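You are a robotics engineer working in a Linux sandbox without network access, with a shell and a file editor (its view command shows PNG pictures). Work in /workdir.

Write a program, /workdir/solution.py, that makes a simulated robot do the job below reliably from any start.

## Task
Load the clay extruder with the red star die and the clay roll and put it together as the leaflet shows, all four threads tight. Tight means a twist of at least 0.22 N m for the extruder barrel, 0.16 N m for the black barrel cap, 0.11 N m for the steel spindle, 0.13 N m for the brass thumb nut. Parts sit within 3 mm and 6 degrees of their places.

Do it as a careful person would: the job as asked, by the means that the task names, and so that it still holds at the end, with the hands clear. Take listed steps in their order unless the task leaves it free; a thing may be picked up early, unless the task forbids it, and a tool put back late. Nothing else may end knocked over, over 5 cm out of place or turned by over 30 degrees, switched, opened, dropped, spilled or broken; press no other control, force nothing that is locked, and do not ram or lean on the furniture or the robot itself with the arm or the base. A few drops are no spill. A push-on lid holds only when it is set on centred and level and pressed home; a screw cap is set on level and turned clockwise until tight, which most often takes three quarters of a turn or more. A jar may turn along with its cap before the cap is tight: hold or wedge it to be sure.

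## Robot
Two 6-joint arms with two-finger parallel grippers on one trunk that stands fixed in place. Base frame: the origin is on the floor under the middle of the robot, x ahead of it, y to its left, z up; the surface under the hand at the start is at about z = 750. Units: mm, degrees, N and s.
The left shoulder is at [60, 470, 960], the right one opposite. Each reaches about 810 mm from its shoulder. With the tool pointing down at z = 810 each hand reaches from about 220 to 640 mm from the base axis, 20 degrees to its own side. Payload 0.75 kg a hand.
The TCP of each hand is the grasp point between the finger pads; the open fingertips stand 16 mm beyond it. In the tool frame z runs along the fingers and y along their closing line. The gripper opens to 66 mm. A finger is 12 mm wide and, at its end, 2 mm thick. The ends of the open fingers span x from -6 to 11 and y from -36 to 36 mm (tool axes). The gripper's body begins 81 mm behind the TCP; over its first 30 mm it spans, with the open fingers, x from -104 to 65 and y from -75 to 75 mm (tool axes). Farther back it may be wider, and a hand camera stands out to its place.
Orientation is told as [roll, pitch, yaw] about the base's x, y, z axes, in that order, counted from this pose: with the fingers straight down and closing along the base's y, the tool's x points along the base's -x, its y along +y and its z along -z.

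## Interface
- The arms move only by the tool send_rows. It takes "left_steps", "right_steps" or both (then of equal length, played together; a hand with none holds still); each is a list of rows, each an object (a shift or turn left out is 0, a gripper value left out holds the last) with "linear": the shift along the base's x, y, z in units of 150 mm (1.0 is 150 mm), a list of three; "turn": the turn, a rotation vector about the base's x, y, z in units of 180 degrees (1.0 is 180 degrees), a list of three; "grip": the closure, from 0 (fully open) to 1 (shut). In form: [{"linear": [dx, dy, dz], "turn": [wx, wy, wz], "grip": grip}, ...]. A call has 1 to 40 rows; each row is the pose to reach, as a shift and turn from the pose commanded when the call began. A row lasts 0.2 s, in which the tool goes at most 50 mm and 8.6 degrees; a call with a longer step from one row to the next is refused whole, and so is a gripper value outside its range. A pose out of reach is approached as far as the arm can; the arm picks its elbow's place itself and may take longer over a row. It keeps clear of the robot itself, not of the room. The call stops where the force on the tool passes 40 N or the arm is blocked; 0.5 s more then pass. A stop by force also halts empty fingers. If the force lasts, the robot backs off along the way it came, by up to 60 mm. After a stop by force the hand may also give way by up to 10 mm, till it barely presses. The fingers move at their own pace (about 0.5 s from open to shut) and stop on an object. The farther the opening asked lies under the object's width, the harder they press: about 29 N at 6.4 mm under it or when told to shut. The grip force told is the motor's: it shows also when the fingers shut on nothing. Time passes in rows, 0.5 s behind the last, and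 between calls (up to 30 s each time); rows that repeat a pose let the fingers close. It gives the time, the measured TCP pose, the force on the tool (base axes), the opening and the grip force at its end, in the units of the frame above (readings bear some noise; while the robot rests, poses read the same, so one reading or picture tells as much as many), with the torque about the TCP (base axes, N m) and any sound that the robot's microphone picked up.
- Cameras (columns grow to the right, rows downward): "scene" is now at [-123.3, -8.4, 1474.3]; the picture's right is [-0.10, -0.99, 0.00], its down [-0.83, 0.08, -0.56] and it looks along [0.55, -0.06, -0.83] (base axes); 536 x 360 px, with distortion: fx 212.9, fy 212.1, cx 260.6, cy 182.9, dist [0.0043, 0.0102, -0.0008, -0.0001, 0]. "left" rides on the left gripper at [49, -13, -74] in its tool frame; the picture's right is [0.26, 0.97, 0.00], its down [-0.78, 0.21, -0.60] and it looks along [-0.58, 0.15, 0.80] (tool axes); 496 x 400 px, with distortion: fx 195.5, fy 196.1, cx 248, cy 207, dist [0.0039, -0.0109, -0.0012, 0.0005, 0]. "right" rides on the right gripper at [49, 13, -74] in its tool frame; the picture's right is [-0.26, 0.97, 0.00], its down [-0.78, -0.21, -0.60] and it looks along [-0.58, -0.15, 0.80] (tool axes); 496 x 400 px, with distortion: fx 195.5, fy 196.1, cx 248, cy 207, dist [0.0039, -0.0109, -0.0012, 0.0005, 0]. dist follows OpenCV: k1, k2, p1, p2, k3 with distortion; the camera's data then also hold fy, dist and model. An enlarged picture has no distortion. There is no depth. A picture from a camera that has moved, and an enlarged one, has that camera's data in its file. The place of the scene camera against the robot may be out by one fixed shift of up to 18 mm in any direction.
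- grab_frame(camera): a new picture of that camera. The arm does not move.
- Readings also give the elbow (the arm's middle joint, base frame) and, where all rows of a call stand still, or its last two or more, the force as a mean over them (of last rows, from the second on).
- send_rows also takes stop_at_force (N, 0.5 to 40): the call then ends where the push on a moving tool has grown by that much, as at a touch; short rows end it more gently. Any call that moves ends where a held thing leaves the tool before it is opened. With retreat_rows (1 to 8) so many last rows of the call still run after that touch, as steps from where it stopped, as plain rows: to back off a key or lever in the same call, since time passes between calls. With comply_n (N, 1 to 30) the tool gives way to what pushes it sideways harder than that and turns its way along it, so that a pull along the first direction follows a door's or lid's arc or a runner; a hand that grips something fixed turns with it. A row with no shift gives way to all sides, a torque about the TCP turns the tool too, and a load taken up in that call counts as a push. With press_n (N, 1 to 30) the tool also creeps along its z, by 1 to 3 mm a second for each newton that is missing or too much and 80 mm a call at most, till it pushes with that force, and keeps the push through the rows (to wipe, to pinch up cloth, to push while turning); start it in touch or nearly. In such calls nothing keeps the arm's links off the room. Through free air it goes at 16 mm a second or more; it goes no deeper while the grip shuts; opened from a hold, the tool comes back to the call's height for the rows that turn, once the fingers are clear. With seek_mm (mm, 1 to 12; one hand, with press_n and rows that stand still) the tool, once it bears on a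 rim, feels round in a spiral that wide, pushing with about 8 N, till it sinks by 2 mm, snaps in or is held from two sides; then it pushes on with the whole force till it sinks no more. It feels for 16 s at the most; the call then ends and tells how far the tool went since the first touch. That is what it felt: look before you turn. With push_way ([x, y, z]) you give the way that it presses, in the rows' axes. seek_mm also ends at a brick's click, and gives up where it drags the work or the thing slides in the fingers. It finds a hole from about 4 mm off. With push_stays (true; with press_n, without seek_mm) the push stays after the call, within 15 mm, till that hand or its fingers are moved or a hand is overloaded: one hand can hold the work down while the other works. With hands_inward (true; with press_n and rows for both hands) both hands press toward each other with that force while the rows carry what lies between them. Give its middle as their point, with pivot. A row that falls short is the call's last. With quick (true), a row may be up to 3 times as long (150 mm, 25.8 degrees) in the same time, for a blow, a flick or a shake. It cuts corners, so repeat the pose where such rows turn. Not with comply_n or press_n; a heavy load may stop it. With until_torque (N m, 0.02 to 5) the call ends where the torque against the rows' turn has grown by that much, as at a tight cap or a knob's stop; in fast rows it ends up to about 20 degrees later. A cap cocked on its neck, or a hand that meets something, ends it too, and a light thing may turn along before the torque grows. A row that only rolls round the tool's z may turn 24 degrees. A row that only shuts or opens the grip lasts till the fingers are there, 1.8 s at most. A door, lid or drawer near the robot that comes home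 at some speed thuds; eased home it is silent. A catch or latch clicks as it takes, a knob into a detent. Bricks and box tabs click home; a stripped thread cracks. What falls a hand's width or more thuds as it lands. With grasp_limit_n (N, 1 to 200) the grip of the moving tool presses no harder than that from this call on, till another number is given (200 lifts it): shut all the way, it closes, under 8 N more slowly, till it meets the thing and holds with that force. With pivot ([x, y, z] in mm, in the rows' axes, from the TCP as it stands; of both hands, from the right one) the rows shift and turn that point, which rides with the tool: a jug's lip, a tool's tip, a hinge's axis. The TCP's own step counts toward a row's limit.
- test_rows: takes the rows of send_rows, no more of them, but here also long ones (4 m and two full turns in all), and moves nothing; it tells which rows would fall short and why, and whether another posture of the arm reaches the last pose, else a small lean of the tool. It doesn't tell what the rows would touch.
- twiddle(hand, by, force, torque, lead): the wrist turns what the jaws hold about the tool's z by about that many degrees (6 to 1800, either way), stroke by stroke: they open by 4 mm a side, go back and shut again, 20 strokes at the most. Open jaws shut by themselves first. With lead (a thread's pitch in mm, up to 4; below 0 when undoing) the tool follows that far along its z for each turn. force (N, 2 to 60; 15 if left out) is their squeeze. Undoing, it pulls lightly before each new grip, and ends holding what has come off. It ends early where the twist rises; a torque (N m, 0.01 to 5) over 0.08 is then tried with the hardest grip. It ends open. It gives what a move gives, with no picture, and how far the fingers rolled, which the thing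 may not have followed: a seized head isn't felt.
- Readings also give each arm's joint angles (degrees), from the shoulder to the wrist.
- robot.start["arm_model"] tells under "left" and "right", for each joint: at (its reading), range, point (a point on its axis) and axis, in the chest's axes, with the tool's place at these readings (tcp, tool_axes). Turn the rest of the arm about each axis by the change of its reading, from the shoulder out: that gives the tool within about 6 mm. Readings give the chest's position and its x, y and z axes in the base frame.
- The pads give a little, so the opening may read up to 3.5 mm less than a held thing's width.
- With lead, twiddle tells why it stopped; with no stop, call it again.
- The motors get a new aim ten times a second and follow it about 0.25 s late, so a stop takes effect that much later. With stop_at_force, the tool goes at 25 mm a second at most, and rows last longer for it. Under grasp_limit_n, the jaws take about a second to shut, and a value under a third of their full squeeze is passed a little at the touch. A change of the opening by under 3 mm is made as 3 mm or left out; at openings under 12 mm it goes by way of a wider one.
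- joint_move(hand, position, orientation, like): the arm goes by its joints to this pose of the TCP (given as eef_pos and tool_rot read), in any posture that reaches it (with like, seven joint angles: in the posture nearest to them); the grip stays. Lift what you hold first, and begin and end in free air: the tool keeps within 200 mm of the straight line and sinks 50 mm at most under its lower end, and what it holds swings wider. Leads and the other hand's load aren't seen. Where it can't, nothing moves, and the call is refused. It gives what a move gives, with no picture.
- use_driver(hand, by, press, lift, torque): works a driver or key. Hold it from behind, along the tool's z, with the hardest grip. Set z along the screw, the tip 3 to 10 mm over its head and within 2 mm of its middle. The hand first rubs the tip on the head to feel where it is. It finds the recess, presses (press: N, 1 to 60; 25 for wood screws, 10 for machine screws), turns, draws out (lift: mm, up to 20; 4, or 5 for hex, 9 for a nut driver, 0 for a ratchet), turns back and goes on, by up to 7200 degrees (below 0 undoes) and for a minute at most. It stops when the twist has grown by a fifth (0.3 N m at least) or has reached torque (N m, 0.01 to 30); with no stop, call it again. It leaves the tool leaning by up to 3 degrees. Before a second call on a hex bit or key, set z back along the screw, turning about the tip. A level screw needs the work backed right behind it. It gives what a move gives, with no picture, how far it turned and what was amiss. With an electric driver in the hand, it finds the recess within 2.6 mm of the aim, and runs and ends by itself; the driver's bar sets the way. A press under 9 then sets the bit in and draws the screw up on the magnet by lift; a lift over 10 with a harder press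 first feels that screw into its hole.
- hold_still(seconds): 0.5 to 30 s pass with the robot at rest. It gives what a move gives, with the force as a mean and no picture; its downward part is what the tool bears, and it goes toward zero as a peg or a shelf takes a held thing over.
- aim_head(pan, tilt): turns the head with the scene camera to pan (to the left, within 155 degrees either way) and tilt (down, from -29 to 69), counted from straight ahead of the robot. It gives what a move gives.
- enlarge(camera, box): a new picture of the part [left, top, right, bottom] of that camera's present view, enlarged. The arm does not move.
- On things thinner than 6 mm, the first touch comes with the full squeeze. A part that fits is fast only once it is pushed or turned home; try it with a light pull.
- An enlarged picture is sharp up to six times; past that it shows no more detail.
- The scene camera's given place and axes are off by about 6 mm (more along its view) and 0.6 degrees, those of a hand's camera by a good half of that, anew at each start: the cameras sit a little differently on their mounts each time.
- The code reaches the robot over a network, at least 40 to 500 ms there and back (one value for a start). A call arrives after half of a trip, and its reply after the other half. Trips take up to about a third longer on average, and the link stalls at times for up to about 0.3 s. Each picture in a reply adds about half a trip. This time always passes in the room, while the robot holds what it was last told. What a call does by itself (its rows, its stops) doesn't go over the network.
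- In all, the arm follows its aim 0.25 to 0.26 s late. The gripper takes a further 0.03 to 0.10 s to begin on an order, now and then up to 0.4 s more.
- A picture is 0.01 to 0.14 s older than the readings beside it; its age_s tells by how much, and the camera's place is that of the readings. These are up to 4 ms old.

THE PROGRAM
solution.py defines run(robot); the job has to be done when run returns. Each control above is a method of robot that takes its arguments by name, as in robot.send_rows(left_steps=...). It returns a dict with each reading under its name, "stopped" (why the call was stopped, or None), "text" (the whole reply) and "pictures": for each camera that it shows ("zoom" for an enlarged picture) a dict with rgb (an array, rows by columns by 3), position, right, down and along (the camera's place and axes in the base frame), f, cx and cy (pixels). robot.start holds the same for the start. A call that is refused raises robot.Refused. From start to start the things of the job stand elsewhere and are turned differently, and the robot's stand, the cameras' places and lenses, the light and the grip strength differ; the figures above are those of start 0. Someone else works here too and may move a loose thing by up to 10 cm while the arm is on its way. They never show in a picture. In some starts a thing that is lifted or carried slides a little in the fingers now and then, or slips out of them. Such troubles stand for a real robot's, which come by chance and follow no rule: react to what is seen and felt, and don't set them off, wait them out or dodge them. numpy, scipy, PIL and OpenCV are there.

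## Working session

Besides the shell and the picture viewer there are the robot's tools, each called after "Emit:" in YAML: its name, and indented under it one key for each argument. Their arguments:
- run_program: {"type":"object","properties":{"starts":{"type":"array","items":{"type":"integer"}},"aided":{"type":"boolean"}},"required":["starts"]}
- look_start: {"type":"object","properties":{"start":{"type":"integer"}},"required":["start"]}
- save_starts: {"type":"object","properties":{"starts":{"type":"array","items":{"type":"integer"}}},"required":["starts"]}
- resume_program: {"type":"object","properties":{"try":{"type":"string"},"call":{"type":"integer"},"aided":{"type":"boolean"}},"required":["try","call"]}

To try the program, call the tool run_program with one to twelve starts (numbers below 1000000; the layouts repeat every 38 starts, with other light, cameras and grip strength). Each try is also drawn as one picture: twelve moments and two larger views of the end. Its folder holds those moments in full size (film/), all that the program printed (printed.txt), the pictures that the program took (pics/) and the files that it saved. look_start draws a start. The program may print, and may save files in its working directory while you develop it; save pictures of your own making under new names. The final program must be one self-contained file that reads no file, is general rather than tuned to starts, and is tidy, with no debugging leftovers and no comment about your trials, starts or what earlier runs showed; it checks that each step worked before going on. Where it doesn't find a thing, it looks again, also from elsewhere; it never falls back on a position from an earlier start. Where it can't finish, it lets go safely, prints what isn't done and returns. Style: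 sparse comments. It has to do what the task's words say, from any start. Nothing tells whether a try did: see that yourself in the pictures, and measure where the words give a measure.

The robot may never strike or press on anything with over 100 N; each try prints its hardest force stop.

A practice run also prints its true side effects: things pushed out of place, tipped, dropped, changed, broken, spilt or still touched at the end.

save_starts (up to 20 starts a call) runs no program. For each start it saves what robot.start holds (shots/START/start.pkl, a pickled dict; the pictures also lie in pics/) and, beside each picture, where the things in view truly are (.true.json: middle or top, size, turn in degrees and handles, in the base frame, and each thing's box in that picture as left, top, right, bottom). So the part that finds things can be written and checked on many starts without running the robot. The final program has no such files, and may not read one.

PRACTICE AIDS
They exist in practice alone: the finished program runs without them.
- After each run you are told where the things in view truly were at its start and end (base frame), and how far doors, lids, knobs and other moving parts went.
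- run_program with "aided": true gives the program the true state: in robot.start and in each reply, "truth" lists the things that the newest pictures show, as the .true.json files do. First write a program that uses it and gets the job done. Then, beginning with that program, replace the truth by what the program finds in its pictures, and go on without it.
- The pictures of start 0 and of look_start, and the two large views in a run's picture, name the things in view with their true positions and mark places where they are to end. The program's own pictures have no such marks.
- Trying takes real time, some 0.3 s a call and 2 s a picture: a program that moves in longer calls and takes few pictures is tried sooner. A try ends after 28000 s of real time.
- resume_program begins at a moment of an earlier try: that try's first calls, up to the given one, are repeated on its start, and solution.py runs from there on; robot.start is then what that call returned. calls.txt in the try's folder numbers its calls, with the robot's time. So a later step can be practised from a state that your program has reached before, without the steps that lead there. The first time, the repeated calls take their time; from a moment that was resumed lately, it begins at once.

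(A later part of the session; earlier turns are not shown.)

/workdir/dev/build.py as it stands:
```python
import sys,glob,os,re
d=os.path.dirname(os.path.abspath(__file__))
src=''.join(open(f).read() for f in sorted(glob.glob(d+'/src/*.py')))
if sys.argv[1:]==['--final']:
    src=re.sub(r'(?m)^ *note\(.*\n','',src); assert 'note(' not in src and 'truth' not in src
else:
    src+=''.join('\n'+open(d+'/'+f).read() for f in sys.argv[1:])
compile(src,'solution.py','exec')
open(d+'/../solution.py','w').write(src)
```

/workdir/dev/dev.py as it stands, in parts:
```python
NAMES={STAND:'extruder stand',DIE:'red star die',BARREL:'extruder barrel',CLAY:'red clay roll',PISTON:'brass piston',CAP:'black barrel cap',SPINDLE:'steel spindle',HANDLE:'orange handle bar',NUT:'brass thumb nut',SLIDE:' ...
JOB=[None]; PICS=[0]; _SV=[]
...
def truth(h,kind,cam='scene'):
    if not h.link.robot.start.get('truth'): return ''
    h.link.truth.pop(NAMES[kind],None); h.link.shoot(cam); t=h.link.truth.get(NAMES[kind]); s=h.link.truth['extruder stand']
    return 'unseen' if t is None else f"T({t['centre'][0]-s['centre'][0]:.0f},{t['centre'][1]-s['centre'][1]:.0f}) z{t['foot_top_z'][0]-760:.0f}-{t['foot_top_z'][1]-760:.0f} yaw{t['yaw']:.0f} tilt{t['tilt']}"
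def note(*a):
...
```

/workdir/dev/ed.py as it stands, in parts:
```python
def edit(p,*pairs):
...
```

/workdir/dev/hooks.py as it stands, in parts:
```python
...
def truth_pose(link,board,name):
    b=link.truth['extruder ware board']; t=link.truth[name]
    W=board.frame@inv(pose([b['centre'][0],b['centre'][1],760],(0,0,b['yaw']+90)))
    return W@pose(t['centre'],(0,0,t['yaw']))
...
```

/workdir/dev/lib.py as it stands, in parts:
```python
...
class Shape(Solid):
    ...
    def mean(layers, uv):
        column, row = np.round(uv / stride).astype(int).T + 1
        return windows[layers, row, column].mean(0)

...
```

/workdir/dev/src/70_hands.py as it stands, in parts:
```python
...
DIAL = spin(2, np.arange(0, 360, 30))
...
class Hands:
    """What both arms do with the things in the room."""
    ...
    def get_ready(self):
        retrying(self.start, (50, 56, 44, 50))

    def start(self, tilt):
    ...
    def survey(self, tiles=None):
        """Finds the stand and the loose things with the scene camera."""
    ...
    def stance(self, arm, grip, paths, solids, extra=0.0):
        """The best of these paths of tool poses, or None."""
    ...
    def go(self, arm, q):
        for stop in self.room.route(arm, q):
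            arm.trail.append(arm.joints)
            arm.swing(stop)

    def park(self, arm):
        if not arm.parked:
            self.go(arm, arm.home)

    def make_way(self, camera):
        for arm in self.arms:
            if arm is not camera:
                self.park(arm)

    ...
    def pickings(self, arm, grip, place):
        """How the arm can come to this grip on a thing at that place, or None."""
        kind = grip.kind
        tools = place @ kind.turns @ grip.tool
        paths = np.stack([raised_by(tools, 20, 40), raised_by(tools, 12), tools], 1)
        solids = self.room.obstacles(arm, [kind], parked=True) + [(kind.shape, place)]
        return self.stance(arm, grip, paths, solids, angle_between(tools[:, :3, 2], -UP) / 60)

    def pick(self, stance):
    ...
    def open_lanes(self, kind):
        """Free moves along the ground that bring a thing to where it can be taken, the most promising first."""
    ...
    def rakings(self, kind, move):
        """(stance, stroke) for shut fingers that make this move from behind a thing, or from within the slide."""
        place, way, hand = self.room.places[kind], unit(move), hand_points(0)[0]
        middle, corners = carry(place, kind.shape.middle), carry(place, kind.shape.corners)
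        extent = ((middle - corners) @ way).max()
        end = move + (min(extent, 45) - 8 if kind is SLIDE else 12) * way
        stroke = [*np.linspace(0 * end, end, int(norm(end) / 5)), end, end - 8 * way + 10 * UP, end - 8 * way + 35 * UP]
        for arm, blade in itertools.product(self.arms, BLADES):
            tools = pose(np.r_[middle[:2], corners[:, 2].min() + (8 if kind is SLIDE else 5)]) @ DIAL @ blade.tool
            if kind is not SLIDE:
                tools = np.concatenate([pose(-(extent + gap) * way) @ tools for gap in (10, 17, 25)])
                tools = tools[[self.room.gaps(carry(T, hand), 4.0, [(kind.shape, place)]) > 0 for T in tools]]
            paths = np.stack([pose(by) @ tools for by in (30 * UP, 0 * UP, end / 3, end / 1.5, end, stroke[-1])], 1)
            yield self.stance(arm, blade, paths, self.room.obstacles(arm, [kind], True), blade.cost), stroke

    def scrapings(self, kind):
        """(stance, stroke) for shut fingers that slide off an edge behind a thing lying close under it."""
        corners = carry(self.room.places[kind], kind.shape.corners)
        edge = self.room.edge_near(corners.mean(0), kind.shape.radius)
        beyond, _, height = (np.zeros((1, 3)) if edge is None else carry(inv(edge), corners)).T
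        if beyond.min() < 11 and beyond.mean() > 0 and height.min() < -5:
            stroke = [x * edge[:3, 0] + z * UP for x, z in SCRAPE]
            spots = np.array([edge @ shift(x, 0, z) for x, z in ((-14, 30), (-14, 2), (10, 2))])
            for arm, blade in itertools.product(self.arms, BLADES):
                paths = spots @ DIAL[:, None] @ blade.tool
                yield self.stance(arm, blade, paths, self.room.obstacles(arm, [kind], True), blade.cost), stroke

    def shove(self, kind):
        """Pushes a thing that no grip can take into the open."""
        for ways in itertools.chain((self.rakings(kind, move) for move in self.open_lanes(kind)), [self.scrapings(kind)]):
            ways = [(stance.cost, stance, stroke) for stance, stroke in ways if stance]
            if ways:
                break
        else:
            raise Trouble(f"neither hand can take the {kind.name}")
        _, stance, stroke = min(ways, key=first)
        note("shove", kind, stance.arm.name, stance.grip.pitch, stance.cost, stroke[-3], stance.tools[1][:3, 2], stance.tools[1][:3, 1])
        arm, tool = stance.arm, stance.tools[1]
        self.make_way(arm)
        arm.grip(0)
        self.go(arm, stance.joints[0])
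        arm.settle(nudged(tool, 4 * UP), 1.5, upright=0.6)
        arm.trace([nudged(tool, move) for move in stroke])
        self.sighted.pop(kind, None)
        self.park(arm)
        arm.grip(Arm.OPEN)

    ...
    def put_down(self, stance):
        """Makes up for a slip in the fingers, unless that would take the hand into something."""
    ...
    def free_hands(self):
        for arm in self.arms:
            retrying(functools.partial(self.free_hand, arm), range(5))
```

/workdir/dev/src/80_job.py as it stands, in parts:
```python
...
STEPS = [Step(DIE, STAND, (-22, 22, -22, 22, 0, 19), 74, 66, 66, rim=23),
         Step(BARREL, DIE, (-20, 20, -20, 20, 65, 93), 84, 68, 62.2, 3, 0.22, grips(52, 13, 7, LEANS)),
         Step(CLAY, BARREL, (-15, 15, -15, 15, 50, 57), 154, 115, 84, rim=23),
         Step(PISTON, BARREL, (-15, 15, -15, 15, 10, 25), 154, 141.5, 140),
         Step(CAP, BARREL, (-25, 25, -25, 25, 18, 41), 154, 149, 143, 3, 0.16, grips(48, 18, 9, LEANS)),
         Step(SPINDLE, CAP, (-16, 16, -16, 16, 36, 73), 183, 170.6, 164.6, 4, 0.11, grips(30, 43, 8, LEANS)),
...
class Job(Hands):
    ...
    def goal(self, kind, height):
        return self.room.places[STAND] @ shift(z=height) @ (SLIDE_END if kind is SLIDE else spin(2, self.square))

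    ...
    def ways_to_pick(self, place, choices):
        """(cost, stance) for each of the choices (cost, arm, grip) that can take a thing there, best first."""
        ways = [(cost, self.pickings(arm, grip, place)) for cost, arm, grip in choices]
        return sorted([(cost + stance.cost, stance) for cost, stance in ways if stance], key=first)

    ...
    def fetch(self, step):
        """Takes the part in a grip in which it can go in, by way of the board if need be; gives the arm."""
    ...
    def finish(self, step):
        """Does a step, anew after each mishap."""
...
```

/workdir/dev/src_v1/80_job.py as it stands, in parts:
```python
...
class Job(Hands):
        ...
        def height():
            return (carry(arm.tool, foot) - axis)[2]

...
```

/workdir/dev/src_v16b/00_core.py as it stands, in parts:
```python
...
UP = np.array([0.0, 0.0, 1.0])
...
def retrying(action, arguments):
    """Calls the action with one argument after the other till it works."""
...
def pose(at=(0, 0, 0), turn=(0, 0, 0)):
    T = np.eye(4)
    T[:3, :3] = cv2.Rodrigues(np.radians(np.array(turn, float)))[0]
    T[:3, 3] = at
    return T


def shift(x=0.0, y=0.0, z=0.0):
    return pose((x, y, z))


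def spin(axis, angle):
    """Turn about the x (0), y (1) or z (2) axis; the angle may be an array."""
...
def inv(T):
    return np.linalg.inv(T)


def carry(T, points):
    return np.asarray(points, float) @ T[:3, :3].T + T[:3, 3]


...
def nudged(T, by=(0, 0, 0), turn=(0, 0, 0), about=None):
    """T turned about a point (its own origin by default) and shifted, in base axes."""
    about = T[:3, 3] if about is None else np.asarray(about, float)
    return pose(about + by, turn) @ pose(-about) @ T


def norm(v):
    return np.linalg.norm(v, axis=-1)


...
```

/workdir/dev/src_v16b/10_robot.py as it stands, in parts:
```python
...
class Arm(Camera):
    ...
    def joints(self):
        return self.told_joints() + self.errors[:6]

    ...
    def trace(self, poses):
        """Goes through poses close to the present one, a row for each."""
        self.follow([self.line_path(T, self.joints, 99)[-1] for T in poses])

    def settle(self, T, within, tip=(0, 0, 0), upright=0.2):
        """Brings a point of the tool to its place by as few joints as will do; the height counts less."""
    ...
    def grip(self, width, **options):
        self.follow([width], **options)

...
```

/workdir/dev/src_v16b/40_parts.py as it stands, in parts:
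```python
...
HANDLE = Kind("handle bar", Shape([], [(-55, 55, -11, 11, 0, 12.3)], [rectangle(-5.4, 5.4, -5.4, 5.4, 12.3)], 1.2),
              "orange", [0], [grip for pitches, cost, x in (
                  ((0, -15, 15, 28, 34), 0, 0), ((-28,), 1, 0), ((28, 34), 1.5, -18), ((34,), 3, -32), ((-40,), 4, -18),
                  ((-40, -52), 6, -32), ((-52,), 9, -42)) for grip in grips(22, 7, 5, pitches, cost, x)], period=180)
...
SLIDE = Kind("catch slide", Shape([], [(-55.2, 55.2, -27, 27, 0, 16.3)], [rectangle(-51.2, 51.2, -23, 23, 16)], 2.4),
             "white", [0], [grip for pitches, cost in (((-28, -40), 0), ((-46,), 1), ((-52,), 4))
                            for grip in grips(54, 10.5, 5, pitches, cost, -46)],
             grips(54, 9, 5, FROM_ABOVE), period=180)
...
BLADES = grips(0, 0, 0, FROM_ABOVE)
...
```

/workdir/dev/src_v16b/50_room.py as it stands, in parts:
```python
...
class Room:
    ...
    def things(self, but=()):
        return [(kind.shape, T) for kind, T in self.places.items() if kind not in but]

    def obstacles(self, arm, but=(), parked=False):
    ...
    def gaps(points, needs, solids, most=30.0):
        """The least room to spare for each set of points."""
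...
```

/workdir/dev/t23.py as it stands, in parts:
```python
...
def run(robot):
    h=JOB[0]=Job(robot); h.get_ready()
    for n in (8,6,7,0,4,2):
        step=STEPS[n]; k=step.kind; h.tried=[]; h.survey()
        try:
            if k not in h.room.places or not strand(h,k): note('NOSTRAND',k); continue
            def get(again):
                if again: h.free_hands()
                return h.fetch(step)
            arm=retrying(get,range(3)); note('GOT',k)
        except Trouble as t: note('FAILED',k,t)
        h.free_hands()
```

Emit:
run_program:
  starts: [39,41,46,54]
  aided: true

```text
start 39: the program ran to its end; ended at 304 s after 245 calls; force stops 0; side effects: none; picture: runs/071_start39/film.png
truly, at the start (base frame, mm): extruder stand middle [550.0, -20.0, 797.0], turned -90.0 degrees; red star die middle [319.0, 232.0, 760.0], turned 125.0 degrees; red clay roll middle [408.0, 84.0, 788.0], turned -77.0 degrees; brass piston middle [580.0, 257.0, 772.0], turned 107.0 degrees; orange handle bar middle [521.0, -329.0, 766.0], turned -85.0 degrees; white catch slide middle [576.0, 136.0, 768.0], turned 50.0 degrees; extruder barrel middle [470.0, 309.0, 783.0], turned -14.0 degrees; black barrel cap middle [499.0, -164.0, 780.0], turned 7.0 degrees; steel spindle middle [604.0, -314.0, 775.0], turned 105.0 degrees; brass thumb nut middle [336.0, -131.0, 766.0], turned 54.0 degrees; blue round die middle [395.0, 140.0, 769.0], turned -90.0 degrees; extruder ware board middle [490.0, -20.0, 763.0], turned -90.0 degrees; yellow square die middle [395.0, 290.0, 769.0], turned -90.0 degrees
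truly, at the end (base frame, mm): extruder stand middle [550.0, -20.0, 797.0], turned -90.0 degrees; red star die middle [317.0, 233.0, 760.0], turned 125.0 degrees; red clay roll middle [385.0, 77.0, 788.0], turned -56.0 degrees; brass piston middle [600.0, 289.0, 772.0], turned 107.0 degrees; orange handle bar middle [519.0, -332.0, 766.0], turned -84.0 degrees; white catch slide middle [535.0, 164.0, 768.0], turned 45.0 degrees; extruder barrel middle [434.0, 320.0, 783.0], turned 57.0 degrees; black barrel cap middle [471.0, -164.0, 780.0], turned -4.0 degrees; steel spindle middle [603.0, -322.0, 775.0], turned -101.0 degrees; brass thumb nut middle [336.0, -131.0, 766.0], turned 54.0 degrees; yellow square die middle [394.0, 289.0, 769.0], turned -86.0 degrees; blue round die middle [395.0, 140.0, 769.0], turned -90.0 degrees

start 41: the program ran to its end; ended at 286 s after 247 calls; force stops 0; side effects: none; picture: runs/071_start41/film.png
truly, at the start (base frame, mm): extruder stand middle [500.0, 130.0, 797.0], turned -90.0 degrees; red star die middle [559.0, 427.0, 769.0], turned -148.0 degrees; red clay roll middle [554.0, 364.0, 788.0], turned -116.0 degrees; brass piston middle [356.0, 366.0, 772.0], turned -43.0 degrees; orange handle bar middle [491.0, -115.0, 766.0], turned -93.0 degrees; white catch slide middle [361.0, 194.0, 768.0], turned 153.0 degrees; extruder barrel middle [537.0, 256.0, 783.0], turned -128.0 degrees; black barrel cap middle [284.0, 39.0, 780.0], turned -122.0 degrees; steel spindle middle [424.0, -179.0, 775.0], turned 121.0 degrees; brass thumb nut middle [461.0, 5.0, 766.0], turned 81.0 degrees; extruder ware board middle [440.0, 130.0, 763.0], turned -90.0 degrees; yellow square die middle [345.0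, 440.0, 769.0], turned -90.0 degrees; blue round die middle [345.0, 290.0, 769.0], turned -90.0 degrees
truly, at the end (base frame, mm): extruder stand middle [500.0, 130.0, 797.0], turned -90.0 degrees; red star die middle [522.0, 420.0, 769.0], turned -144.0 degrees; red clay roll middle [564.0, 386.0, 788.0], turned -118.0 degrees; brass piston middle [375.0, 391.0, 772.0], turned -57.0 degrees; orange handle bar middle [453.0, -115.0, 766.0], turned -91.0 degrees; white catch slide middle [371.0, 129.0, 768.0], turned 165.0 degrees; extruder barrel middle [518.0, 278.0, 783.0], turned 161.0 degrees; black barrel cap middle [284.0, 39.0, 780.0], turned -122.0 degrees; steel spindle middle [408.0, -135.0, 775.0], turned -12.0 degrees; brass thumb nut middle [429.0, -8.0, 766.0], turned 104.0 degrees; yellow square die middle [345.0, 440.0, 769.0], turned -90.0 degrees; blue round die middle [345.0, 290.0, 769.0], turned -90.0 degrees

start 46: the program ran to its end; ended at 357 s after 253 calls; force stops 0; side effects: ex cap on the floor; picture: runs/071_start46/film.png
truly, at the start (base frame, mm): extruder stand middle [550.0, 80.0, 797.0], turned -90.0 degrees; red star die middle [482.0, 272.0, 769.0], turned 27.0 degrees; red clay roll middle [473.0, 375.0, 788.0], turned -66.0 degrees; brass piston middle [553.0, 249.0, 772.0], turned -123.0 degrees; orange handle bar middle [475.0, -254.0, 766.0], turned -146.0 degrees; white catch slide middle [456.0, -133.0, 768.0], turned -78.0 degrees; extruder barrel middle [552.0, 416.0, 783.0], turned 71.0 degrees; black barrel cap middle [317.0, -186.0, 777.0], turned 119.0 degrees; steel spindle middle [556.0, -48.0, 775.0], turned 46.0 degrees; brass thumb nut middle [320.0, -94.0, 762.0],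 turned -53.0 degrees; blue round die middle [395.0, 240.0, 769.0], turned -90.0 degrees; yellow square die middle [395.0, 390.0, 769.0], turned -90.0 degrees; extruder ware board middle [490.0, 80.0, 763.0], turned -90.0 degrees
truly, at the end (base frame, mm): extruder stand middle [550.0, 80.0, 797.0], turned -90.0 degrees; red star die middle [484.0, 295.0, 769.0], turned 29.0 degrees; red clay roll middle [469.0, 351.0, 788.0], turned -68.0 degrees; brass piston middle [569.0, 214.0, 772.0], turned -124.0 degrees; orange handle bar middle [475.0, -239.0, 766.0], turned -146.0 degrees; white catch slide middle [451.0, -174.0, 768.0], turned -69.0 degrees; extruder barrel middle [525.0, 418.0, 783.0], turned 179.0 degrees; black barrel cap middle [641.0, -194.0, 24.0], turned -151.0 degrees; steel spindle middle [516.0, -73.0, 779.0], turned -116.0 degrees; brass thumb nut middle [310.0, -99.0, 757.0], turned -41.0 degrees; yellow square die middle [395.0, 390.0, 769.0], turned -90.0 degrees; blue round die middle [395.0, 240.0, 769.0], turned -90.0 degrees

start 54: the program ran to its end; ended at 298 s after 240 calls; force stops 0; side effects: none; picture: runs/071_start54/film.png
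truly, at the start (base frame, mm): extruder stand middle [600.0, 30.0, 797.0], turned -90.0 degrees; red star die middle [365.0, 252.0, 760.0], turned 138.0 degrees; red clay roll middle [501.0, 336.0, 788.0], turned 102.0 degrees; brass piston middle [649.0, 194.0, 772.0], turned -16.0 degrees; orange handle bar middle [412.0, -206.0, 766.0], turned 163.0 degrees; white catch slide middle [460.0, 84.0, 768.0], turned -22.0 degrees; extruder barrel middle [610.0, 253.0, 783.0], turned -90.0 degrees; black barrel cap middle [514.0, -106.0, 780.0], turned -69.0 degrees; steel spindle middle [726.0, -267.0, 765.0], turned 105.0 degrees; brass thumb nut middle [368.0, -2.0, 762.0], turned -91.0 degrees; extruder ware board middle [540.0, 30.0, 763.0], turned -90.0 degrees; blue round die middle [445.0, 190.0, 769.0], turned -90.0 degrees; yellow square die middle [445.0, 340.0, 769.0], turned -90.0 degrees
truly, at the end (base frame, mm): extruder stand middle [600.0, 30.0, 797.0], turned -90.0 degrees; red star die middle [353.0, 250.0, 759.0], turned 138.0 degrees; red clay roll middle [506.0, 289.0, 788.0], turned 119.0 degrees; brass piston middle [649.0, 194.0, 772.0], turned -16.0 degrees; orange handle bar middle [422.0, -183.0, 766.0], turned 164.0 degrees; white catch slide middle [414.0, 105.0, 768.0], turned -11.0 degrees; extruder barrel middle [603.0, 233.0, 783.0], turned -8.0 degrees; black barrel cap middle [527.0, -134.0, 780.0], turned -61.0 degrees; steel spindle middle [726.0, -267.0, 765.0], turned 105.0 degrees; brass thumb nut middle [364.0, -2.0, 757.0], turned -90.0 degrees; yellow square die middle [445.0, 340.0, 769.0], turned -90.0 degrees; blue round die middle [445.0, 190.0, 769.0], turned -90.0 degrees
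```

```bash
cd /workdir/runs; for d in 071_*; do echo $d; grep -i "shove\|FAILED\|stopped" $d/log.txt | cut -c1-170; done
```

```text
071_start39
95|130 shove catch slide left -28 2.11 [30.99 53.68  0.  ] [ 0.41 -0.23 -0.88] [0.5  0.87 0.  ]
103|148 SHOVED catch slide [22. 29.  0.] yaw -4.0 tilt 0 0
112|148 shove catch slide left -40 3.37 [-72.   0.   0.] [ 0.64  0.   -0.77] [0. 1. 0.]
119|170 SHOVED catch slide [-63.  -1.   0.] yaw -1.0 tilt 0 0
128|170 shove handle bar right -15 1.59 [-23.5 -40.7   0. ] [ 0.22  0.13 -0.97] [-0.5   0.87  0.  ]
136|188 SHOVED handle bar [-2. -3.  0.] yaw 1.0 tilt 0 0
145|188 FAILED thumb nut neither hand can take the thumb nut
154|188 shove red star die left -40 3.95 [-19.   0.   5.] [-0.64  0.   -0.77] [-0. -1.  0.]
162|214 SHOVED red star die [-2.  1.  0.] yaw 0.0 tilt 6 5
171|214 shove barrel cap right -40 3.05 [-40.7 -23.5   0. ] [ 0.    0.64 -0.77] [-1.  0.  0.]
179|232 SHOVED barrel cap [-28.   0.   0.] yaw -11.0 tilt 0 0
188|232 shove clay roll left -28 2.38 [-47.   0.   0.] [-0.23 -0.41 -0.88] [ 0.87 -0.5   0.  ]
195|249 SHOVED clay roll [-23.  -7.   0.] yaw 21.0 tilt 0 0
204|249 shove piston left -28 2.38 [23.5 40.7  0. ] [-0.   -0.47 -0.88] [ 1. -0.  0.]
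211|266 SHOVED piston [20. 32.  0.] yaw 0.0 tilt 0 0
220|266 shove barrel left -40 2.86 [-47.   0.   0.] [-0.32 -0.56 -0.77] [ 0.87 -0.5   0.  ]
228|285 SHOVED barrel [-39.   1.   0.] yaw -1.0 tilt 97 97
237|285 shove spindle right -28 8.54 [-23.5 -40.7   0. ] [ 0.41 -0.23 -0.88] [0.5  0.87 0.  ]
245|304 SHOVED spindle [ -4. -18.   0.] yaw 4.0 tilt 90 90
071_start41
95|125 shove catch slide left -15 1.85 [ 36.   -62.35   0.  ] [ 0.    0.26 -0.97] [-1.  0.  0.]
102|142 SHOVED catch slide [ 25. -36.   0.] yaw 12.0 tilt 0 0
111|142 shove catch slide left -28 2.34 [-36.   -62.35   0.  ] [ 0.23  0.41 -0.88] [-0.87  0.5   0.  ]
120|161 SHOVED catch slide [-15. -29.   0.] yaw 0.0 tilt 0 0
129|161 shove handle bar right -15 1.67 [-47.   0.   0.] [ 0.26  0.   -0.97] [0. 1. 0.]
137|179 SHOVED handle bar [-38.   0.   0.] yaw 2.0 tilt 0 0
146|179 shove thumb nut left -15 1.64 [-102.    0.    0.] [ 0.22 -0.13 -0.97] [0.5  0.87 0.  ]
154|197 SHOVED thumb nut [-32. -13.   0.] yaw 23.0 tilt 0 0
163|197 shove red star die left -40 2.87 [-47.   0.   0.] [-0.   -0.64 -0.77] [ 1. -0.  0.]
171|213 SHOVED red star die [-37.  -7.   0.] yaw 4.0 tilt 0 0
180|213 FAILED barrel cap neither hand can take the barrel cap
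189|213 shove clay roll left -52 4.1 [23.5 40.7  0. ] [ 0.79  0.   -0.62] [0. 1. 0.]
197|233 SHOVED clay roll [10. 22.  0.] yaw -2.0 tilt 0 0
206|233 shove piston left -28 2.32 [23.5 40.7  0. ] [-0.23  0.41 -0.88] [-0.87 -0.5   0.  ]
213|250 SHOVED piston [19. 25.  0.] yaw -14.0 tilt 0 0
222|250 shove barrel left -15 1.86 [-23.5  40.7   0. ] [-0.13 -0.22 -0.97] [ 0.87 -0.5   0.  ]
229|265 SHOVED barrel [-19.  22.   0.] yaw -77.0 tilt 97 97
238|265 shove spindle right -52 3.9 [-62.35  36.     0.  ] [ 0.68  0.39 -0.62] [-0.5   0.87  0.  ]
247|286 SHOVED spindle [-18.  42.   0.] yaw -46.0 tilt 90 90
071_start46
95|126 shove catch slide right -15 1.54 [ 0.   90.72  0.  ] [ 0.22  0.13 -0.97] [-0.5   0.87  0.  ]
103|146 SHOVED catch slide [-3. 71.  0.] yaw 2.0 tilt 0 0
112|146 shove catch slide right -28 2.38 [  -0.   -120.46    0.  ] [-0.23  0.41 -0.88] [-0.87 -0.5   0.  ]
119|169 SHOVED catch slide [  -2. -112.    0.] yaw 7.0 tilt 0 0
128|169 shove handle bar right -40 2.8 [ 0. 47.  0.] [-0.   -0.64 -0.77] [ 1. -0.  0.]
136|188 SHOVED handle bar [ 0. 15.  0.] yaw 0.0 tilt 0 0
145|188 shove thumb nut left -15 2.29 [-19.    -0.33   5.  ] [ 0.13 -0.22 -0.97] [0.86 0.52 0.  ]
153|208 SHOVED thumb nut [-10.  -5.  -5.] yaw 12.0 tilt 28 0
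162|208 shove red star die left -52 4.16 [ 0. 47.  0.] [ 0.39  0.68 -0.62] [-0.87  0.5   0.  ]
170|226 SHOVED red star die [ 2. 23.  0.] yaw 2.0 tilt 0 0
179|226 shove barrel cap right -40 3.98 [-19.    -0.33   5.  ] [ 0.01 -0.64 -0.77] [1.   0.02 0.  ]
187|247 SHOVED barrel cap [ 324.   -8. -753.] yaw -90.0 tilt 19 90
196|247 shove clay roll left -28 2.47 [ -0. -47.   0.] [-0.   -0.47 -0.88] [ 1. -0.  0.]
204|276 SHOVED clay roll [ -4. -24.   0.] yaw -2.0 tilt 0 0
213|276 shove piston left -15 1.52 [ 23.5 -40.7   0. ] [ 0.22 -0.13 -0.97] [0.5  0.87 0.  ]
220|301 SHOVED piston [ 16. -35.   0.] yaw -1.0 tilt 0 0
229|301 shove barrel left -40 2.88 [-47.   0.   0.] [-0.   -0.64 -0.77] [ 1. -0.  0.]
236|328 SHOVED barrel [-18.  -2.   0.] yaw 35.0 tilt 97 97
245|328 shove spindle right -40 5.02 [-62.35 -36.     0.  ] [ 0.32  0.56 -0.77] [-0.87  0.5   0.  ]
253|357 SHOVED spindle [-43. -24.   4.] yaw 72.0 tilt 90 118
071_start54
95|128 shove catch slide left -40 3.11 [ 36.   -62.35   0.  ] [-0.   -0.64 -0.77] [ 1. -0.  0.]
102|146 SHOVED catch slide [ 24. -21.   0.] yaw 6.0 tilt 0 0
111|146 shove catch slide left -15 1.61 [-81.64  47.13   0.  ] [ 0.13 -0.22 -0.97] [0.87 0.5  0.  ]
119|168 SHOVED catch slide [-70.  42.   0.] yaw 5.0 tilt 0 0
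128|168 shove handle bar right -15 1.84 [23.5 40.7  0. ] [ 0.22  0.13 -0.97] [-0.5   0.87  0.  ]
135|186 SHOVED handle bar [10. 23.  0.] yaw 1.0 tilt 0 0
144|186 shove thumb nut right -40 4.18 [-19.    -0.33   5.  ] [-0.33  0.55 -0.77] [-0.86 -0.52  0.  ]
154|208 SHOVED thumb nut [-4.  0. -5.] yaw 1.0 tilt 26 0
163|208 shove red star die left -28 3.27 [-19.    -0.33   5.  ] [-0.24  0.4  -0.88] [-0.86 -0.52  0.  ]
170|228 SHOVED red star die [-12.  -2.  -1.] yaw 0.0 tilt 5 0
179|228 shove barrel cap right -15 1.54 [ -0. -47.   0.] [ 0.22  0.13 -0.97] [-0.5   0.87  0.  ]
188|248 SHOVED barrel cap [ 13. -28.   0.] yaw 8.0 tilt 0 0
197|248 shove clay roll left -40 2.82 [ -0. -72.   0.] [-0.32 -0.56 -0.77] [ 0.87 -0.5   0.  ]
205|268 SHOVED clay roll [  5. -47.   0.] yaw 17.0 tilt 0 0
214|268 FAILED piston neither hand can take the piston
223|268 shove barrel left -40 3.06 [-40.7 -23.5   0. ] [ 0.32 -0.56 -0.77] [0.87 0.5  0.  ]
231|292 SHOVED barrel [-19. -20.   0.] yaw 7.0 tilt 97 97
240|292 FAILED spindle neither hand can take the spindle
```

```bash
cd /workdir/dev; python3 - <<'E'
from ed import edit
edit('70_hands.py',
('''        end = move + (min(extent, 45) - 8 if kind is SLIDE else 12) * way
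        stroke = [*np.linspace(0 * end, end, int(norm(end) / 5)), end, end - 8 * way + 10 * UP, end - 8 * way + 35 * UP]
''','''        end = move + (min(extent, 45) if kind is SLIDE else 18) * way
        stroke = [0 * UP, *np.linspace(-3 * UP, end - 3 * UP, int(norm(end) / 5)), end]
        stroke += [end - 8 * way + z * UP for z in (10, 35)]
'''),
('if beyond.min() < 11 and beyond.mean() > 0 and height.min() < -5:','if beyond.min() < 11 and beyond.mean() > 0 and np.ptp(beyond) < 32 and height.min() < -5:'),
('''        for ways in itertools.chain((self.rakings(kind, move) for move in self.open_lanes(kind)), [self.scrapings(kind)]):
''','''        rakings = (self.rakings(kind, move) for move in self.open_lanes(kind))
        for ways in itertools.chain(rakings, [self.scrapings(kind)]):
'''))
E
cat > t25.py <<'E'
_shove=Hands.shove
def _sh(self,kind):
    b=truth(self,kind); _shove(self,kind); note('SHOVED',kind,b,'->',truth(self,kind))
Hands.shove=_sh
_survey=Hands.survey
def _sv(self,tiles=None):
    s=_survey(self,tiles)
    if tiles is not None:
        for st in STEPS[:-1]: self.built.append(st.kind); self.room.places[st.kind]=self.goal(st.kind,st.seat)
        self.room.places[HANDLE]=self.room.places[HANDLE]@spin(2,90)
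    return s
Hands.survey=_sv
def run(robot):
    robot.start['pictures']={c:robot.grab_frame(camera=c)['pictures'][c] for c in ('scene','left','right')}
    h=JOB[0]=Job(robot); h.get_ready()
    try: h.finish(STEPS[-1])
    except Trouble as t: note('FAILED',t)
    h.free_hands(); note('END',truth(h,SLIDE))
E
python3 build.py hooks.py dev.py t25.py; grep -n "joint_move" ../runs/069_start381/calls.txt | tail -4
```

```text
734:734 1075.1 s joint_move
751:751 1095.4 s joint_move
754:754 1097.6 s joint_move
815:815 1359.0 s joint_move
```

Emit:
resume_program:
  try: "069_start381"
  call: 815
  aided: true

```text
start 381: the program crashed; ended at 1388 s after 45 calls; force stops 0; side effects: none; picture: runs/072_start381/film.png
truly, at the start (base frame, mm): extruder stand middle [550.0, -20.0, 797.0], turned -90.0 degrees; red star die middle [319.0, 232.0, 760.0], turned 125.0 degrees; red clay roll middle [408.0, 84.0, 788.0], turned -77.0 degrees; brass piston middle [580.0, 257.0, 772.0], turned 107.0 degrees; orange handle bar middle [521.0, -329.0, 766.0], turned -85.0 degrees; white catch slide middle [576.0, 136.0, 768.0], turned 50.0 degrees; extruder barrel middle [470.0, 309.0, 783.0], turned -14.0 degrees; black barrel cap middle [499.0, -164.0, 780.0], turned 7.0 degrees; steel spindle middle [604.0, -314.0, 775.0], turned 105.0 degrees; brass thumb nut middle [336.0, -131.0, 766.0], turned 54.0 degrees; blue round die middle [395.0, 140.0, 769.0], turned -90.0 degrees; yellow square die middle [395.0, 290.0, 769.0], turned -90.0 degrees; extruder ware board middle [490.0, -20.0, 763.0], turned -90.0 degrees
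truly, at the end (base frame, mm): extruder stand middle [550.0, -20.0, 797.0], turned -92.0 degrees; red star die middle [551.0, -20.0, 835.0], turned -81.0 degrees; red clay roll middle [436.0, 90.0, 774.0], turned -145.0 degrees; brass piston middle [548.0, -14.0, 856.0], turned 149.0 degrees; orange handle bar middle [585.0, -177.0, 766.0], turned -152.0 degrees; white catch slide middle [628.0, 174.0, 768.0], turned 45.0 degrees; extruder barrel middle [560.0, 167.0, 783.0], turned -140.0 degrees; black barrel cap middle [395.0, 182.0, 780.0], turned -103.0 degrees; steel spindle middle [646.0, -105.0, 775.0], turned 64.0 degrees; brass thumb nut middle [664.0, -76.0, 761.0], turned 36.0 degrees; yellow square die middle [395.0, 290.0, 769.0], turned -90.0 degrees; blue round die middle [384.0, 136.0, 769.0], turned -92.0 degrees
Setback: 'extruder ware board'.
Setback: 'extruder ware board'.
Setback: 'extruder ware board'.
Setback: 'extruder ware board'.
Traceback (most recent call last):
  File "solution.py", line 2613, in run
    h=JOB[0]=Job(robot); h.get_ready()
                         ~~~~~~~~~~~^^
  File "solution.py", line 1487, in get_ready
    retrying(self.start, (50, 56, 44, 50))
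    ~~~~~~~~^^^^^^^^^^^^^^^^^^^^^^^^^^^^^^
  File "solution.py", line 33, in retrying
    raise Trouble(last)
<run_path>.Trouble: 'extruder ware board'
```

```bash
cd /workdir/runs; d=$(ls -d 072_*); grep -v "settle\| cal \| down " $d/log.txt | cut -c1-200 | tail -40
```

```text
12|1369 TROUBLE 'extruder ware board'
22|1374 TROUBLE 'extruder ware board'
32|1381 TROUBLE 'extruder ware board'
42|1387 TROUBLE 'extruder ware board'
```

```bash
cd /workdir/dev; cat > t26.py <<'E'
def _takeable(h,k,T): return any(h.pickings(a,g,T) for a in h.arms for g in k.grips)
_shove=Hands.shove
def _sh(self,kind):
    b=truth(self,kind); _shove(self,kind); note('SHOVED',kind,b,'->',truth(self,kind))
Hands.shove=_sh
def strand(h,k,half,yaw):
    F=h.board.frame; things=h.room.fixed+h.room.things([k]); plans=[]; place=h.room.places[k]
    firsts=h.ways_to_pick(place,[(g.cost,a,g) for a in h.arms for g in k.grips])[:10]
    for x,y,back in itertools.product((150,140),range(-210,211,15),(50,70,90)):
        T=F@pose((x,y,0),(0,0,yaw))@k.rests[0]; T0=pose(-back*F[:3,0])@T
        if min(h.room.gaps(carry(P,k.shape.skin)[None],0.,things)[0] for P in (T,T0))<2: continue
        if _takeable(h,k,T): continue
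        h.room.places[k]=T
        ok=any(any(s for s,_ in h.rakings(k,m)) for m in itertools.islice(h.open_lanes(k),6))
        h.room.places[k]=place
        if not ok: continue
        downs=h.ways_to_pick(T0,[(c,s.arm,s.grip) for c,s in firsts])
        pushes=[]
        for arm,b in itertools.product(h.arms,BLADES[3:]):
            sp=np.array([F@shift(x-half-d,y,z) for d,z in ((back+12,35),(back+12,5),(3,5),(15,35))])
            s=h.stance(arm,b,sp@DIAL[:,None]@b.tool,h.room.obstacles(arm,[k],True),b.cost+10*(DIAL@b.tool)[:,1,2]**2+5*((DIAL@b.tool)[:,0,2]<0))
            if s: pushes.append((s.cost,s))
        if downs and pushes: plans.append((downs[0][0]+min(pushes,key=first)[0],downs[0][1],min(pushes,key=first)[1],back,x,y))
        if len(plans)>3: break
    if not plans: return False
    _,down,push,back,x,y=min(plans,key=first); note('STRAND',k,x,y,back)
    h.pick(next(s for _,s in firsts if (s.arm,s.grip)==(down.arm,down.grip))); h.put_down(down)
    arm,tool=push.arm,push.tools[1]; h.make_way(arm); arm.grip(0); h.go(arm,push.joints[0]); arm.settle(nudged(tool,2*UP),1.5,upright=0.6)
    arm.trace([nudged(tool,d*F[:3,0]-3*UP) for d in range(0,back+16,4)]+[nudged(tool,back*F[:3,0]+30*UP)])
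    h.room.places[k]=F@pose((x,y,0),(0,0,yaw))@k.rests[0]; h.park(arm); arm.grip(66); h.sighted={}
    note('STRANDED',truth(h,k),carry(inv(F),truth_pose(h.link,h.board,NAMES[k])[:3,3])); return True
def run(robot):
    h=JOB[0]=Job(robot); h.get_ready()
    for n,half,yaw in ((8,27,90),(6,11,90),(7,13,0)):
        step=STEPS[n]; k=step.kind; h.tried=[]; h.survey()
        try:
            if k not in h.room.places or not strand(h,k,half,yaw): note('NOSTRAND',k); continue
            if k is SLIDE: h.finish(step); note('DONE',truth(h,k)); continue
            def get(again):
                if again: h.free_hands()
                return h.fetch(step)
            arm=retrying(get,range(3)); note('GOT',k)
        except Trouble as t: note('FAILED',k,t)
        h.free_hands()
E
python3 build.py hooks.py dev.py t26.py
```

```text
(no output)
```

Emit:
run_program:
  starts: [39,41,44,46,47,54]
  aided: true

```text
start 39: the program ran to its end; ended at 399 s after 300 calls; force stops 0; side effects: none; picture: runs/073_start39/film.png
truly, at the start (base frame, mm): extruder stand middle [550.0, -20.0, 797.0], turned -90.0 degrees; red star die middle [319.0, 232.0, 760.0], turned 125.0 degrees; red clay roll middle [408.0, 84.0, 788.0], turned -77.0 degrees; brass piston middle [580.0, 257.0, 772.0], turned 107.0 degrees; orange handle bar middle [521.0, -329.0, 766.0], turned -85.0 degrees; white catch slide middle [576.0, 136.0, 768.0], turned 50.0 degrees; extruder barrel middle [470.0, 309.0, 783.0], turned -14.0 degrees; black barrel cap middle [499.0, -164.0, 780.0], turned 7.0 degrees; steel spindle middle [604.0, -314.0, 775.0], turned 105.0 degrees; brass thumb nut middle [336.0, -131.0, 766.0], turned 54.0 degrees; blue round die middle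 [395.0, 140.0, 769.0], turned -90.0 degrees; extruder ware board middle [490.0, -20.0, 763.0], turned -90.0 degrees; yellow square die middle [395.0, 290.0, 769.0], turned -90.0 degrees
truly, at the end (base frame, mm): extruder stand middle [550.0, -20.0, 797.0], turned -90.0 degrees; red star die middle [319.0, 232.0, 760.0], turned 125.0 degrees; red clay roll middle [408.0, 84.0, 788.0], turned -77.0 degrees; brass piston middle [580.0, 257.0, 772.0], turned 107.0 degrees; orange handle bar middle [366.0, -313.0, 766.0], turned 29.0 degrees; white catch slide middle [535.0, -21.0, 780.0], turned 90.0 degrees; extruder barrel middle [473.0, 319.0, 783.0], turned 58.0 degrees; black barrel cap middle [499.0, -164.0, 780.0], turned 7.0 degrees; steel spindle middle [608.0, -304.0, 775.0], turned 75.0 degrees; brass thumb nut middle [336.0, -131.0, 766.0], turned 54.0 degrees; yellow square die middle [395.0, 290.0, 769.0], turned -90.0 degrees; blue round die middle [395.0, 140.0, 769.0], turned -90.0 degrees

start 41: the program ran to its end; ended at 442 s after 440 calls; force stops 0; side effects: none; picture: runs/073_start41/film.png
truly, at the start (base frame, mm): extruder stand middle [500.0, 130.0, 797.0], turned -90.0 degrees; red star die middle [559.0, 427.0, 769.0], turned -148.0 degrees; red clay roll middle [554.0, 364.0, 788.0], turned -116.0 degrees; brass piston middle [356.0, 366.0, 772.0], turned -43.0 degrees; orange handle bar middle [491.0, -115.0, 766.0], turned -93.0 degrees; white catch slide middle [361.0, 194.0, 768.0], turned 153.0 degrees; extruder barrel middle [537.0, 256.0, 783.0], turned -128.0 degrees; black barrel cap middle [284.0, 39.0, 780.0], turned -122.0 degrees; steel spindle middle [424.0, -179.0, 775.0], turned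 121.0 degrees; brass thumb nut middle [461.0, 5.0, 766.0], turned 81.0 degrees; extruder ware board middle [440.0, 130.0, 763.0], turned -90.0 degrees; yellow square die middle [345.0, 440.0, 769.0], turned -90.0 degrees; blue round die middle [345.0, 290.0, 769.0], turned -90.0 degrees
truly, at the end (base frame, mm): extruder stand middle [500.0, 130.0, 797.0], turned -90.0 degrees; red star die middle [559.0, 427.0, 769.0], turned -148.0 degrees; red clay roll middle [554.0, 364.0, 788.0], turned -116.0 degrees; brass piston middle [356.0, 366.0, 772.0], turned -43.0 degrees; orange handle bar middle [365.0, -35.0, 766.0], turned 120.0 degrees; white catch slide middle [618.0, -179.0, 765.0], turned -160.0 degrees; extruder barrel middle [537.0, 256.0, 783.0], turned -121.0 degrees; black barrel cap middle [284.0, 39.0, 780.0], turned -122.0 degrees; steel spindle middle [427.0, -177.0, 775.0], turned 34.0 degrees; brass thumb nut middle [461.0, 5.0, 766.0], turned 81.0 degrees; yellow square die middle [345.0, 440.0, 769.0], turned -90.0 degrees; blue round die middle [345.0, 290.0, 769.0], turned -90.0 degrees
Setback: the right arm: stopped in row 6 (right hand): the held thing left the tool; the commanded pose is now the measured one.
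Setback: the right arm: stopped (right hand): the held thing left the tool; the commanded pose is now the measured one.
Setback: neither hand can take the catch slide.
Setback: neither hand can take the catch slide.
Setback: neither hand can take the catch slide.
Setback: neither hand can take the catch slide.
Setback: neither hand can take the catch slide.
Setback: neither hand can take the catch slide.
Setback: neither hand can take the catch slide.

start 44: the program ran to its end; ended at 127 s after 110 calls; force stops 0; side effects: none; picture: runs/073_start44/film.png
truly, at the start (base frame, mm): extruder stand middle [500.0, 30.0, 797.0], turned -90.0 degrees; red star die middle [555.0, 256.0, 769.0], turned 133.0 degrees; red clay roll middle [527.0, 339.0, 788.0], turned 54.0 degrees; brass piston middle [425.0, 150.0, 772.0], turned 0.0 degrees; orange handle bar middle [365.0, -136.0, 766.0], turned 69.0 degrees; white catch slide middle [323.0, 93.0, 768.0], turned 59.0 degrees; extruder barrel middle [506.0, 156.0, 783.0], turned 6.0 degrees; black barrel cap middle [564.0, -93.0, 780.0], turned -175.0 degrees; steel spindle middle [298.0, -268.0, 775.0], turned -19.0 degrees; brass thumb nut middle [598.0, -231.0, 766.0], turned -148.0 degrees; blue round die middle [345.0, 190.0, 769.0], turned -90.0 degrees; extruder ware board middle [440.0, 30.0, 763.0], turned -90.0 degrees; yellow square die middle [345.0, 340.0, 769.0], turned -90.0 degrees; extruder leaflet middle [711.0, 33.0, 883.0], turned -91.0 degrees
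truly, at the end (base frame, mm): extruder stand middle [500.0, 30.0, 797.0], turned -90.0 degrees; red star die middle [555.0, 256.0, 769.0], turned 133.0 degrees; red clay roll middle [527.0, 339.0, 788.0], turned 54.0 degrees; brass piston middle [425.0, 150.0, 772.0], turned 0.0 degrees; orange handle bar middle [365.0, -136.0, 766.0], turned 69.0 degrees; white catch slide middle [323.0, 93.0, 768.0], turned 59.0 degrees; extruder barrel middle [506.0, 156.0, 783.0], turned 6.0 degrees; black barrel cap middle [564.0, -93.0, 780.0], turned -175.0 degrees; steel spindle middle [298.0, -268.0, 775.0], turned -19.0 degrees; brass thumb nut middle [598.0, -231.0, 766.0], turned -148.0 degrees; yellow square die middle [345.0, 340.0, 769.0], turned -90.0 degrees; blue round die middle [345.0, 190.0, 769.0], turned -90.0 degrees

start 46: the program ran to its end; ended at 309 s after 236 calls; force stops 0; side effects: none; picture: runs/073_start46/film.png
truly, at the start (base frame, mm): extruder stand middle [550.0, 80.0, 797.0], turned -90.0 degrees; red star die middle [482.0, 272.0, 769.0], turned 27.0 degrees; red clay roll middle [473.0, 375.0, 788.0], turned -66.0 degrees; brass piston middle [553.0, 249.0, 772.0], turned -123.0 degrees; orange handle bar middle [475.0, -254.0, 766.0], turned -146.0 degrees; white catch slide middle [456.0, -133.0, 768.0], turned -78.0 degrees; extruder barrel middle [552.0, 416.0, 783.0], turned 71.0 degrees; black barrel cap middle [317.0, -186.0, 777.0], turned 119.0 degrees; steel spindle middle [556.0, -48.0, 775.0], turned 46.0 degrees; brass thumb nut middle [320.0, -94.0, 762.0], turned -53.0 degrees; blue round die middle [395.0, 240.0, 769.0], turned -90.0 degrees; yellow square die middle [395.0, 390.0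, 769.0], turned -90.0 degrees; extruder ware board middle [490.0, 80.0, 763.0], turned -90.0 degrees
truly, at the end (base frame, mm): extruder stand middle [550.0, 80.0, 797.0], turned -90.0 degrees; red star die middle [482.0, 272.0, 769.0], turned 27.0 degrees; red clay roll middle [473.0, 375.0, 788.0], turned -66.0 degrees; brass piston middle [553.0, 249.0, 772.0], turned -123.0 degrees; orange handle bar middle [364.0, 87.0, 766.0], turned -121.0 degrees; white catch slide middle [456.0, -133.0, 768.0], turned -78.0 degrees; extruder barrel middle [538.0, 422.0, 783.0], turned 148.0 degrees; black barrel cap middle [316.0, -186.0, 777.0], turned 119.0 degrees; steel spindle middle [559.0, -49.0, 775.0], turned -8.0 degrees; brass thumb nut middle [320.0, -94.0, 762.0], turned -53.0 degrees; yellow square die middle [395.0, 390.0, 769.0], turned -90.0 degrees; blue round die middle [395.0, 240.0, 769.0], turned -90.0 degrees

start 47: the program ran to its end; ended at 155 s after 110 calls; force stops 0; side effects: none; picture: runs/073_start47/film.png
truly, at the start (base frame, mm): extruder stand middle [550.0, 80.0, 797.0], turned -90.0 degrees; red star die middle [463.0, 338.0, 769.0], turned 107.0 degrees; red clay roll middle [588.0, -58.0, 788.0], turned -47.0 degrees; brass piston middle [360.0, 329.0, 772.0], turned -102.0 degrees; orange handle bar middle [614.0, -276.0, 766.0], turned 54.0 degrees; white catch slide middle [376.0, 4.0, 768.0], turned 115.0 degrees; extruder barrel middle [479.0, 422.0, 783.0], turned -34.0 degrees; black barrel cap middle [338.0, -198.0, 780.0], turned -152.0 degrees; steel spindle middle [526.0, -151.0, 775.0], turned -37.0 degrees; brass thumb nut middle [468.0, -208.0, 766.0], turned 8.0 degrees;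 blue round die middle [395.0, 240.0, 769.0], turned -90.0 degrees; extruder ware board middle [490.0, 80.0, 763.0], turned -90.0 degrees; yellow square die middle [395.0, 390.0, 769.0], turned -90.0 degrees
truly, at the end (base frame, mm): extruder stand middle [550.0, 80.0, 797.0], turned -90.0 degrees; red star die middle [463.0, 338.0, 769.0], turned 107.0 degrees; red clay roll middle [588.0, -58.0, 788.0], turned -47.0 degrees; brass piston middle [360.0, 329.0, 772.0], turned -102.0 degrees; orange handle bar middle [614.0, -276.0, 766.0], turned 54.0 degrees; white catch slide middle [376.0, 4.0, 768.0], turned 115.0 degrees; extruder barrel middle [479.0, 422.0, 783.0], turned -34.0 degrees; black barrel cap middle [338.0, -198.0, 780.0], turned -152.0 degrees; steel spindle middle [526.0, -151.0, 775.0], turned -37.0 degrees; brass thumb nut middle [468.0, -208.0, 766.0], turned 8.0 degrees; yellow square die middle [395.0, 390.0, 769.0], turned -90.0 degrees; blue round die middle [395.0, 240.0, 769.0], turned -90.0 degrees

start 54: the program ran to its end; ended at 512 s after 377 calls; force stops 0; side effects: none; picture: runs/073_start54/film.png
truly, at the start (base frame, mm): extruder stand middle [600.0, 30.0, 797.0], turned -90.0 degrees; red star die middle [365.0, 252.0, 760.0], turned 138.0 degrees; red clay roll middle [501.0, 336.0, 788.0], turned 102.0 degrees; brass piston middle [649.0, 194.0, 772.0], turned -16.0 degrees; orange handle bar middle [412.0, -206.0, 766.0], turned 163.0 degrees; white catch slide middle [460.0, 84.0, 768.0], turned -22.0 degrees; extruder barrel middle [610.0, 253.0, 783.0], turned -90.0 degrees; black barrel cap middle [514.0, -106.0, 780.0], turned -69.0 degrees; steel spindle middle [726.0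, -267.0, 765.0], turned 105.0 degrees; brass thumb nut middle [368.0, -2.0, 762.0], turned -91.0 degrees; extruder ware board middle [540.0, 30.0, 763.0], turned -90.0 degrees; blue round die middle [445.0, 190.0, 769.0], turned -90.0 degrees; yellow square die middle [445.0, 340.0, 769.0], turned -90.0 degrees
truly, at the end (base frame, mm): extruder stand middle [600.0, 30.0, 797.0], turned -90.0 degrees; red star die middle [365.0, 252.0, 760.0], turned 138.0 degrees; red clay roll middle [501.0, 336.0, 788.0], turned 102.0 degrees; brass piston middle [649.0, 194.0, 772.0], turned -16.0 degrees; orange handle bar middle [442.0, 64.0, 766.0], turned 29.0 degrees; white catch slide middle [586.0, 29.0, 780.0], turned 90.0 degrees; extruder barrel middle [622.0, 252.0, 783.0], turned -15.0 degrees; black barrel cap middle [514.0, -106.0, 780.0], turned -69.0 degrees; steel spindle middle [726.0, -267.0, 765.0], turned 105.0 degrees; brass thumb nut middle [368.0, -2.0, 761.0], turned -91.0 degrees; yellow square die middle [445.0, 340.0, 769.0], turned -90.0 degrees; blue round die middle [445.0, 190.0, 769.0], turned -90.0 degrees
```

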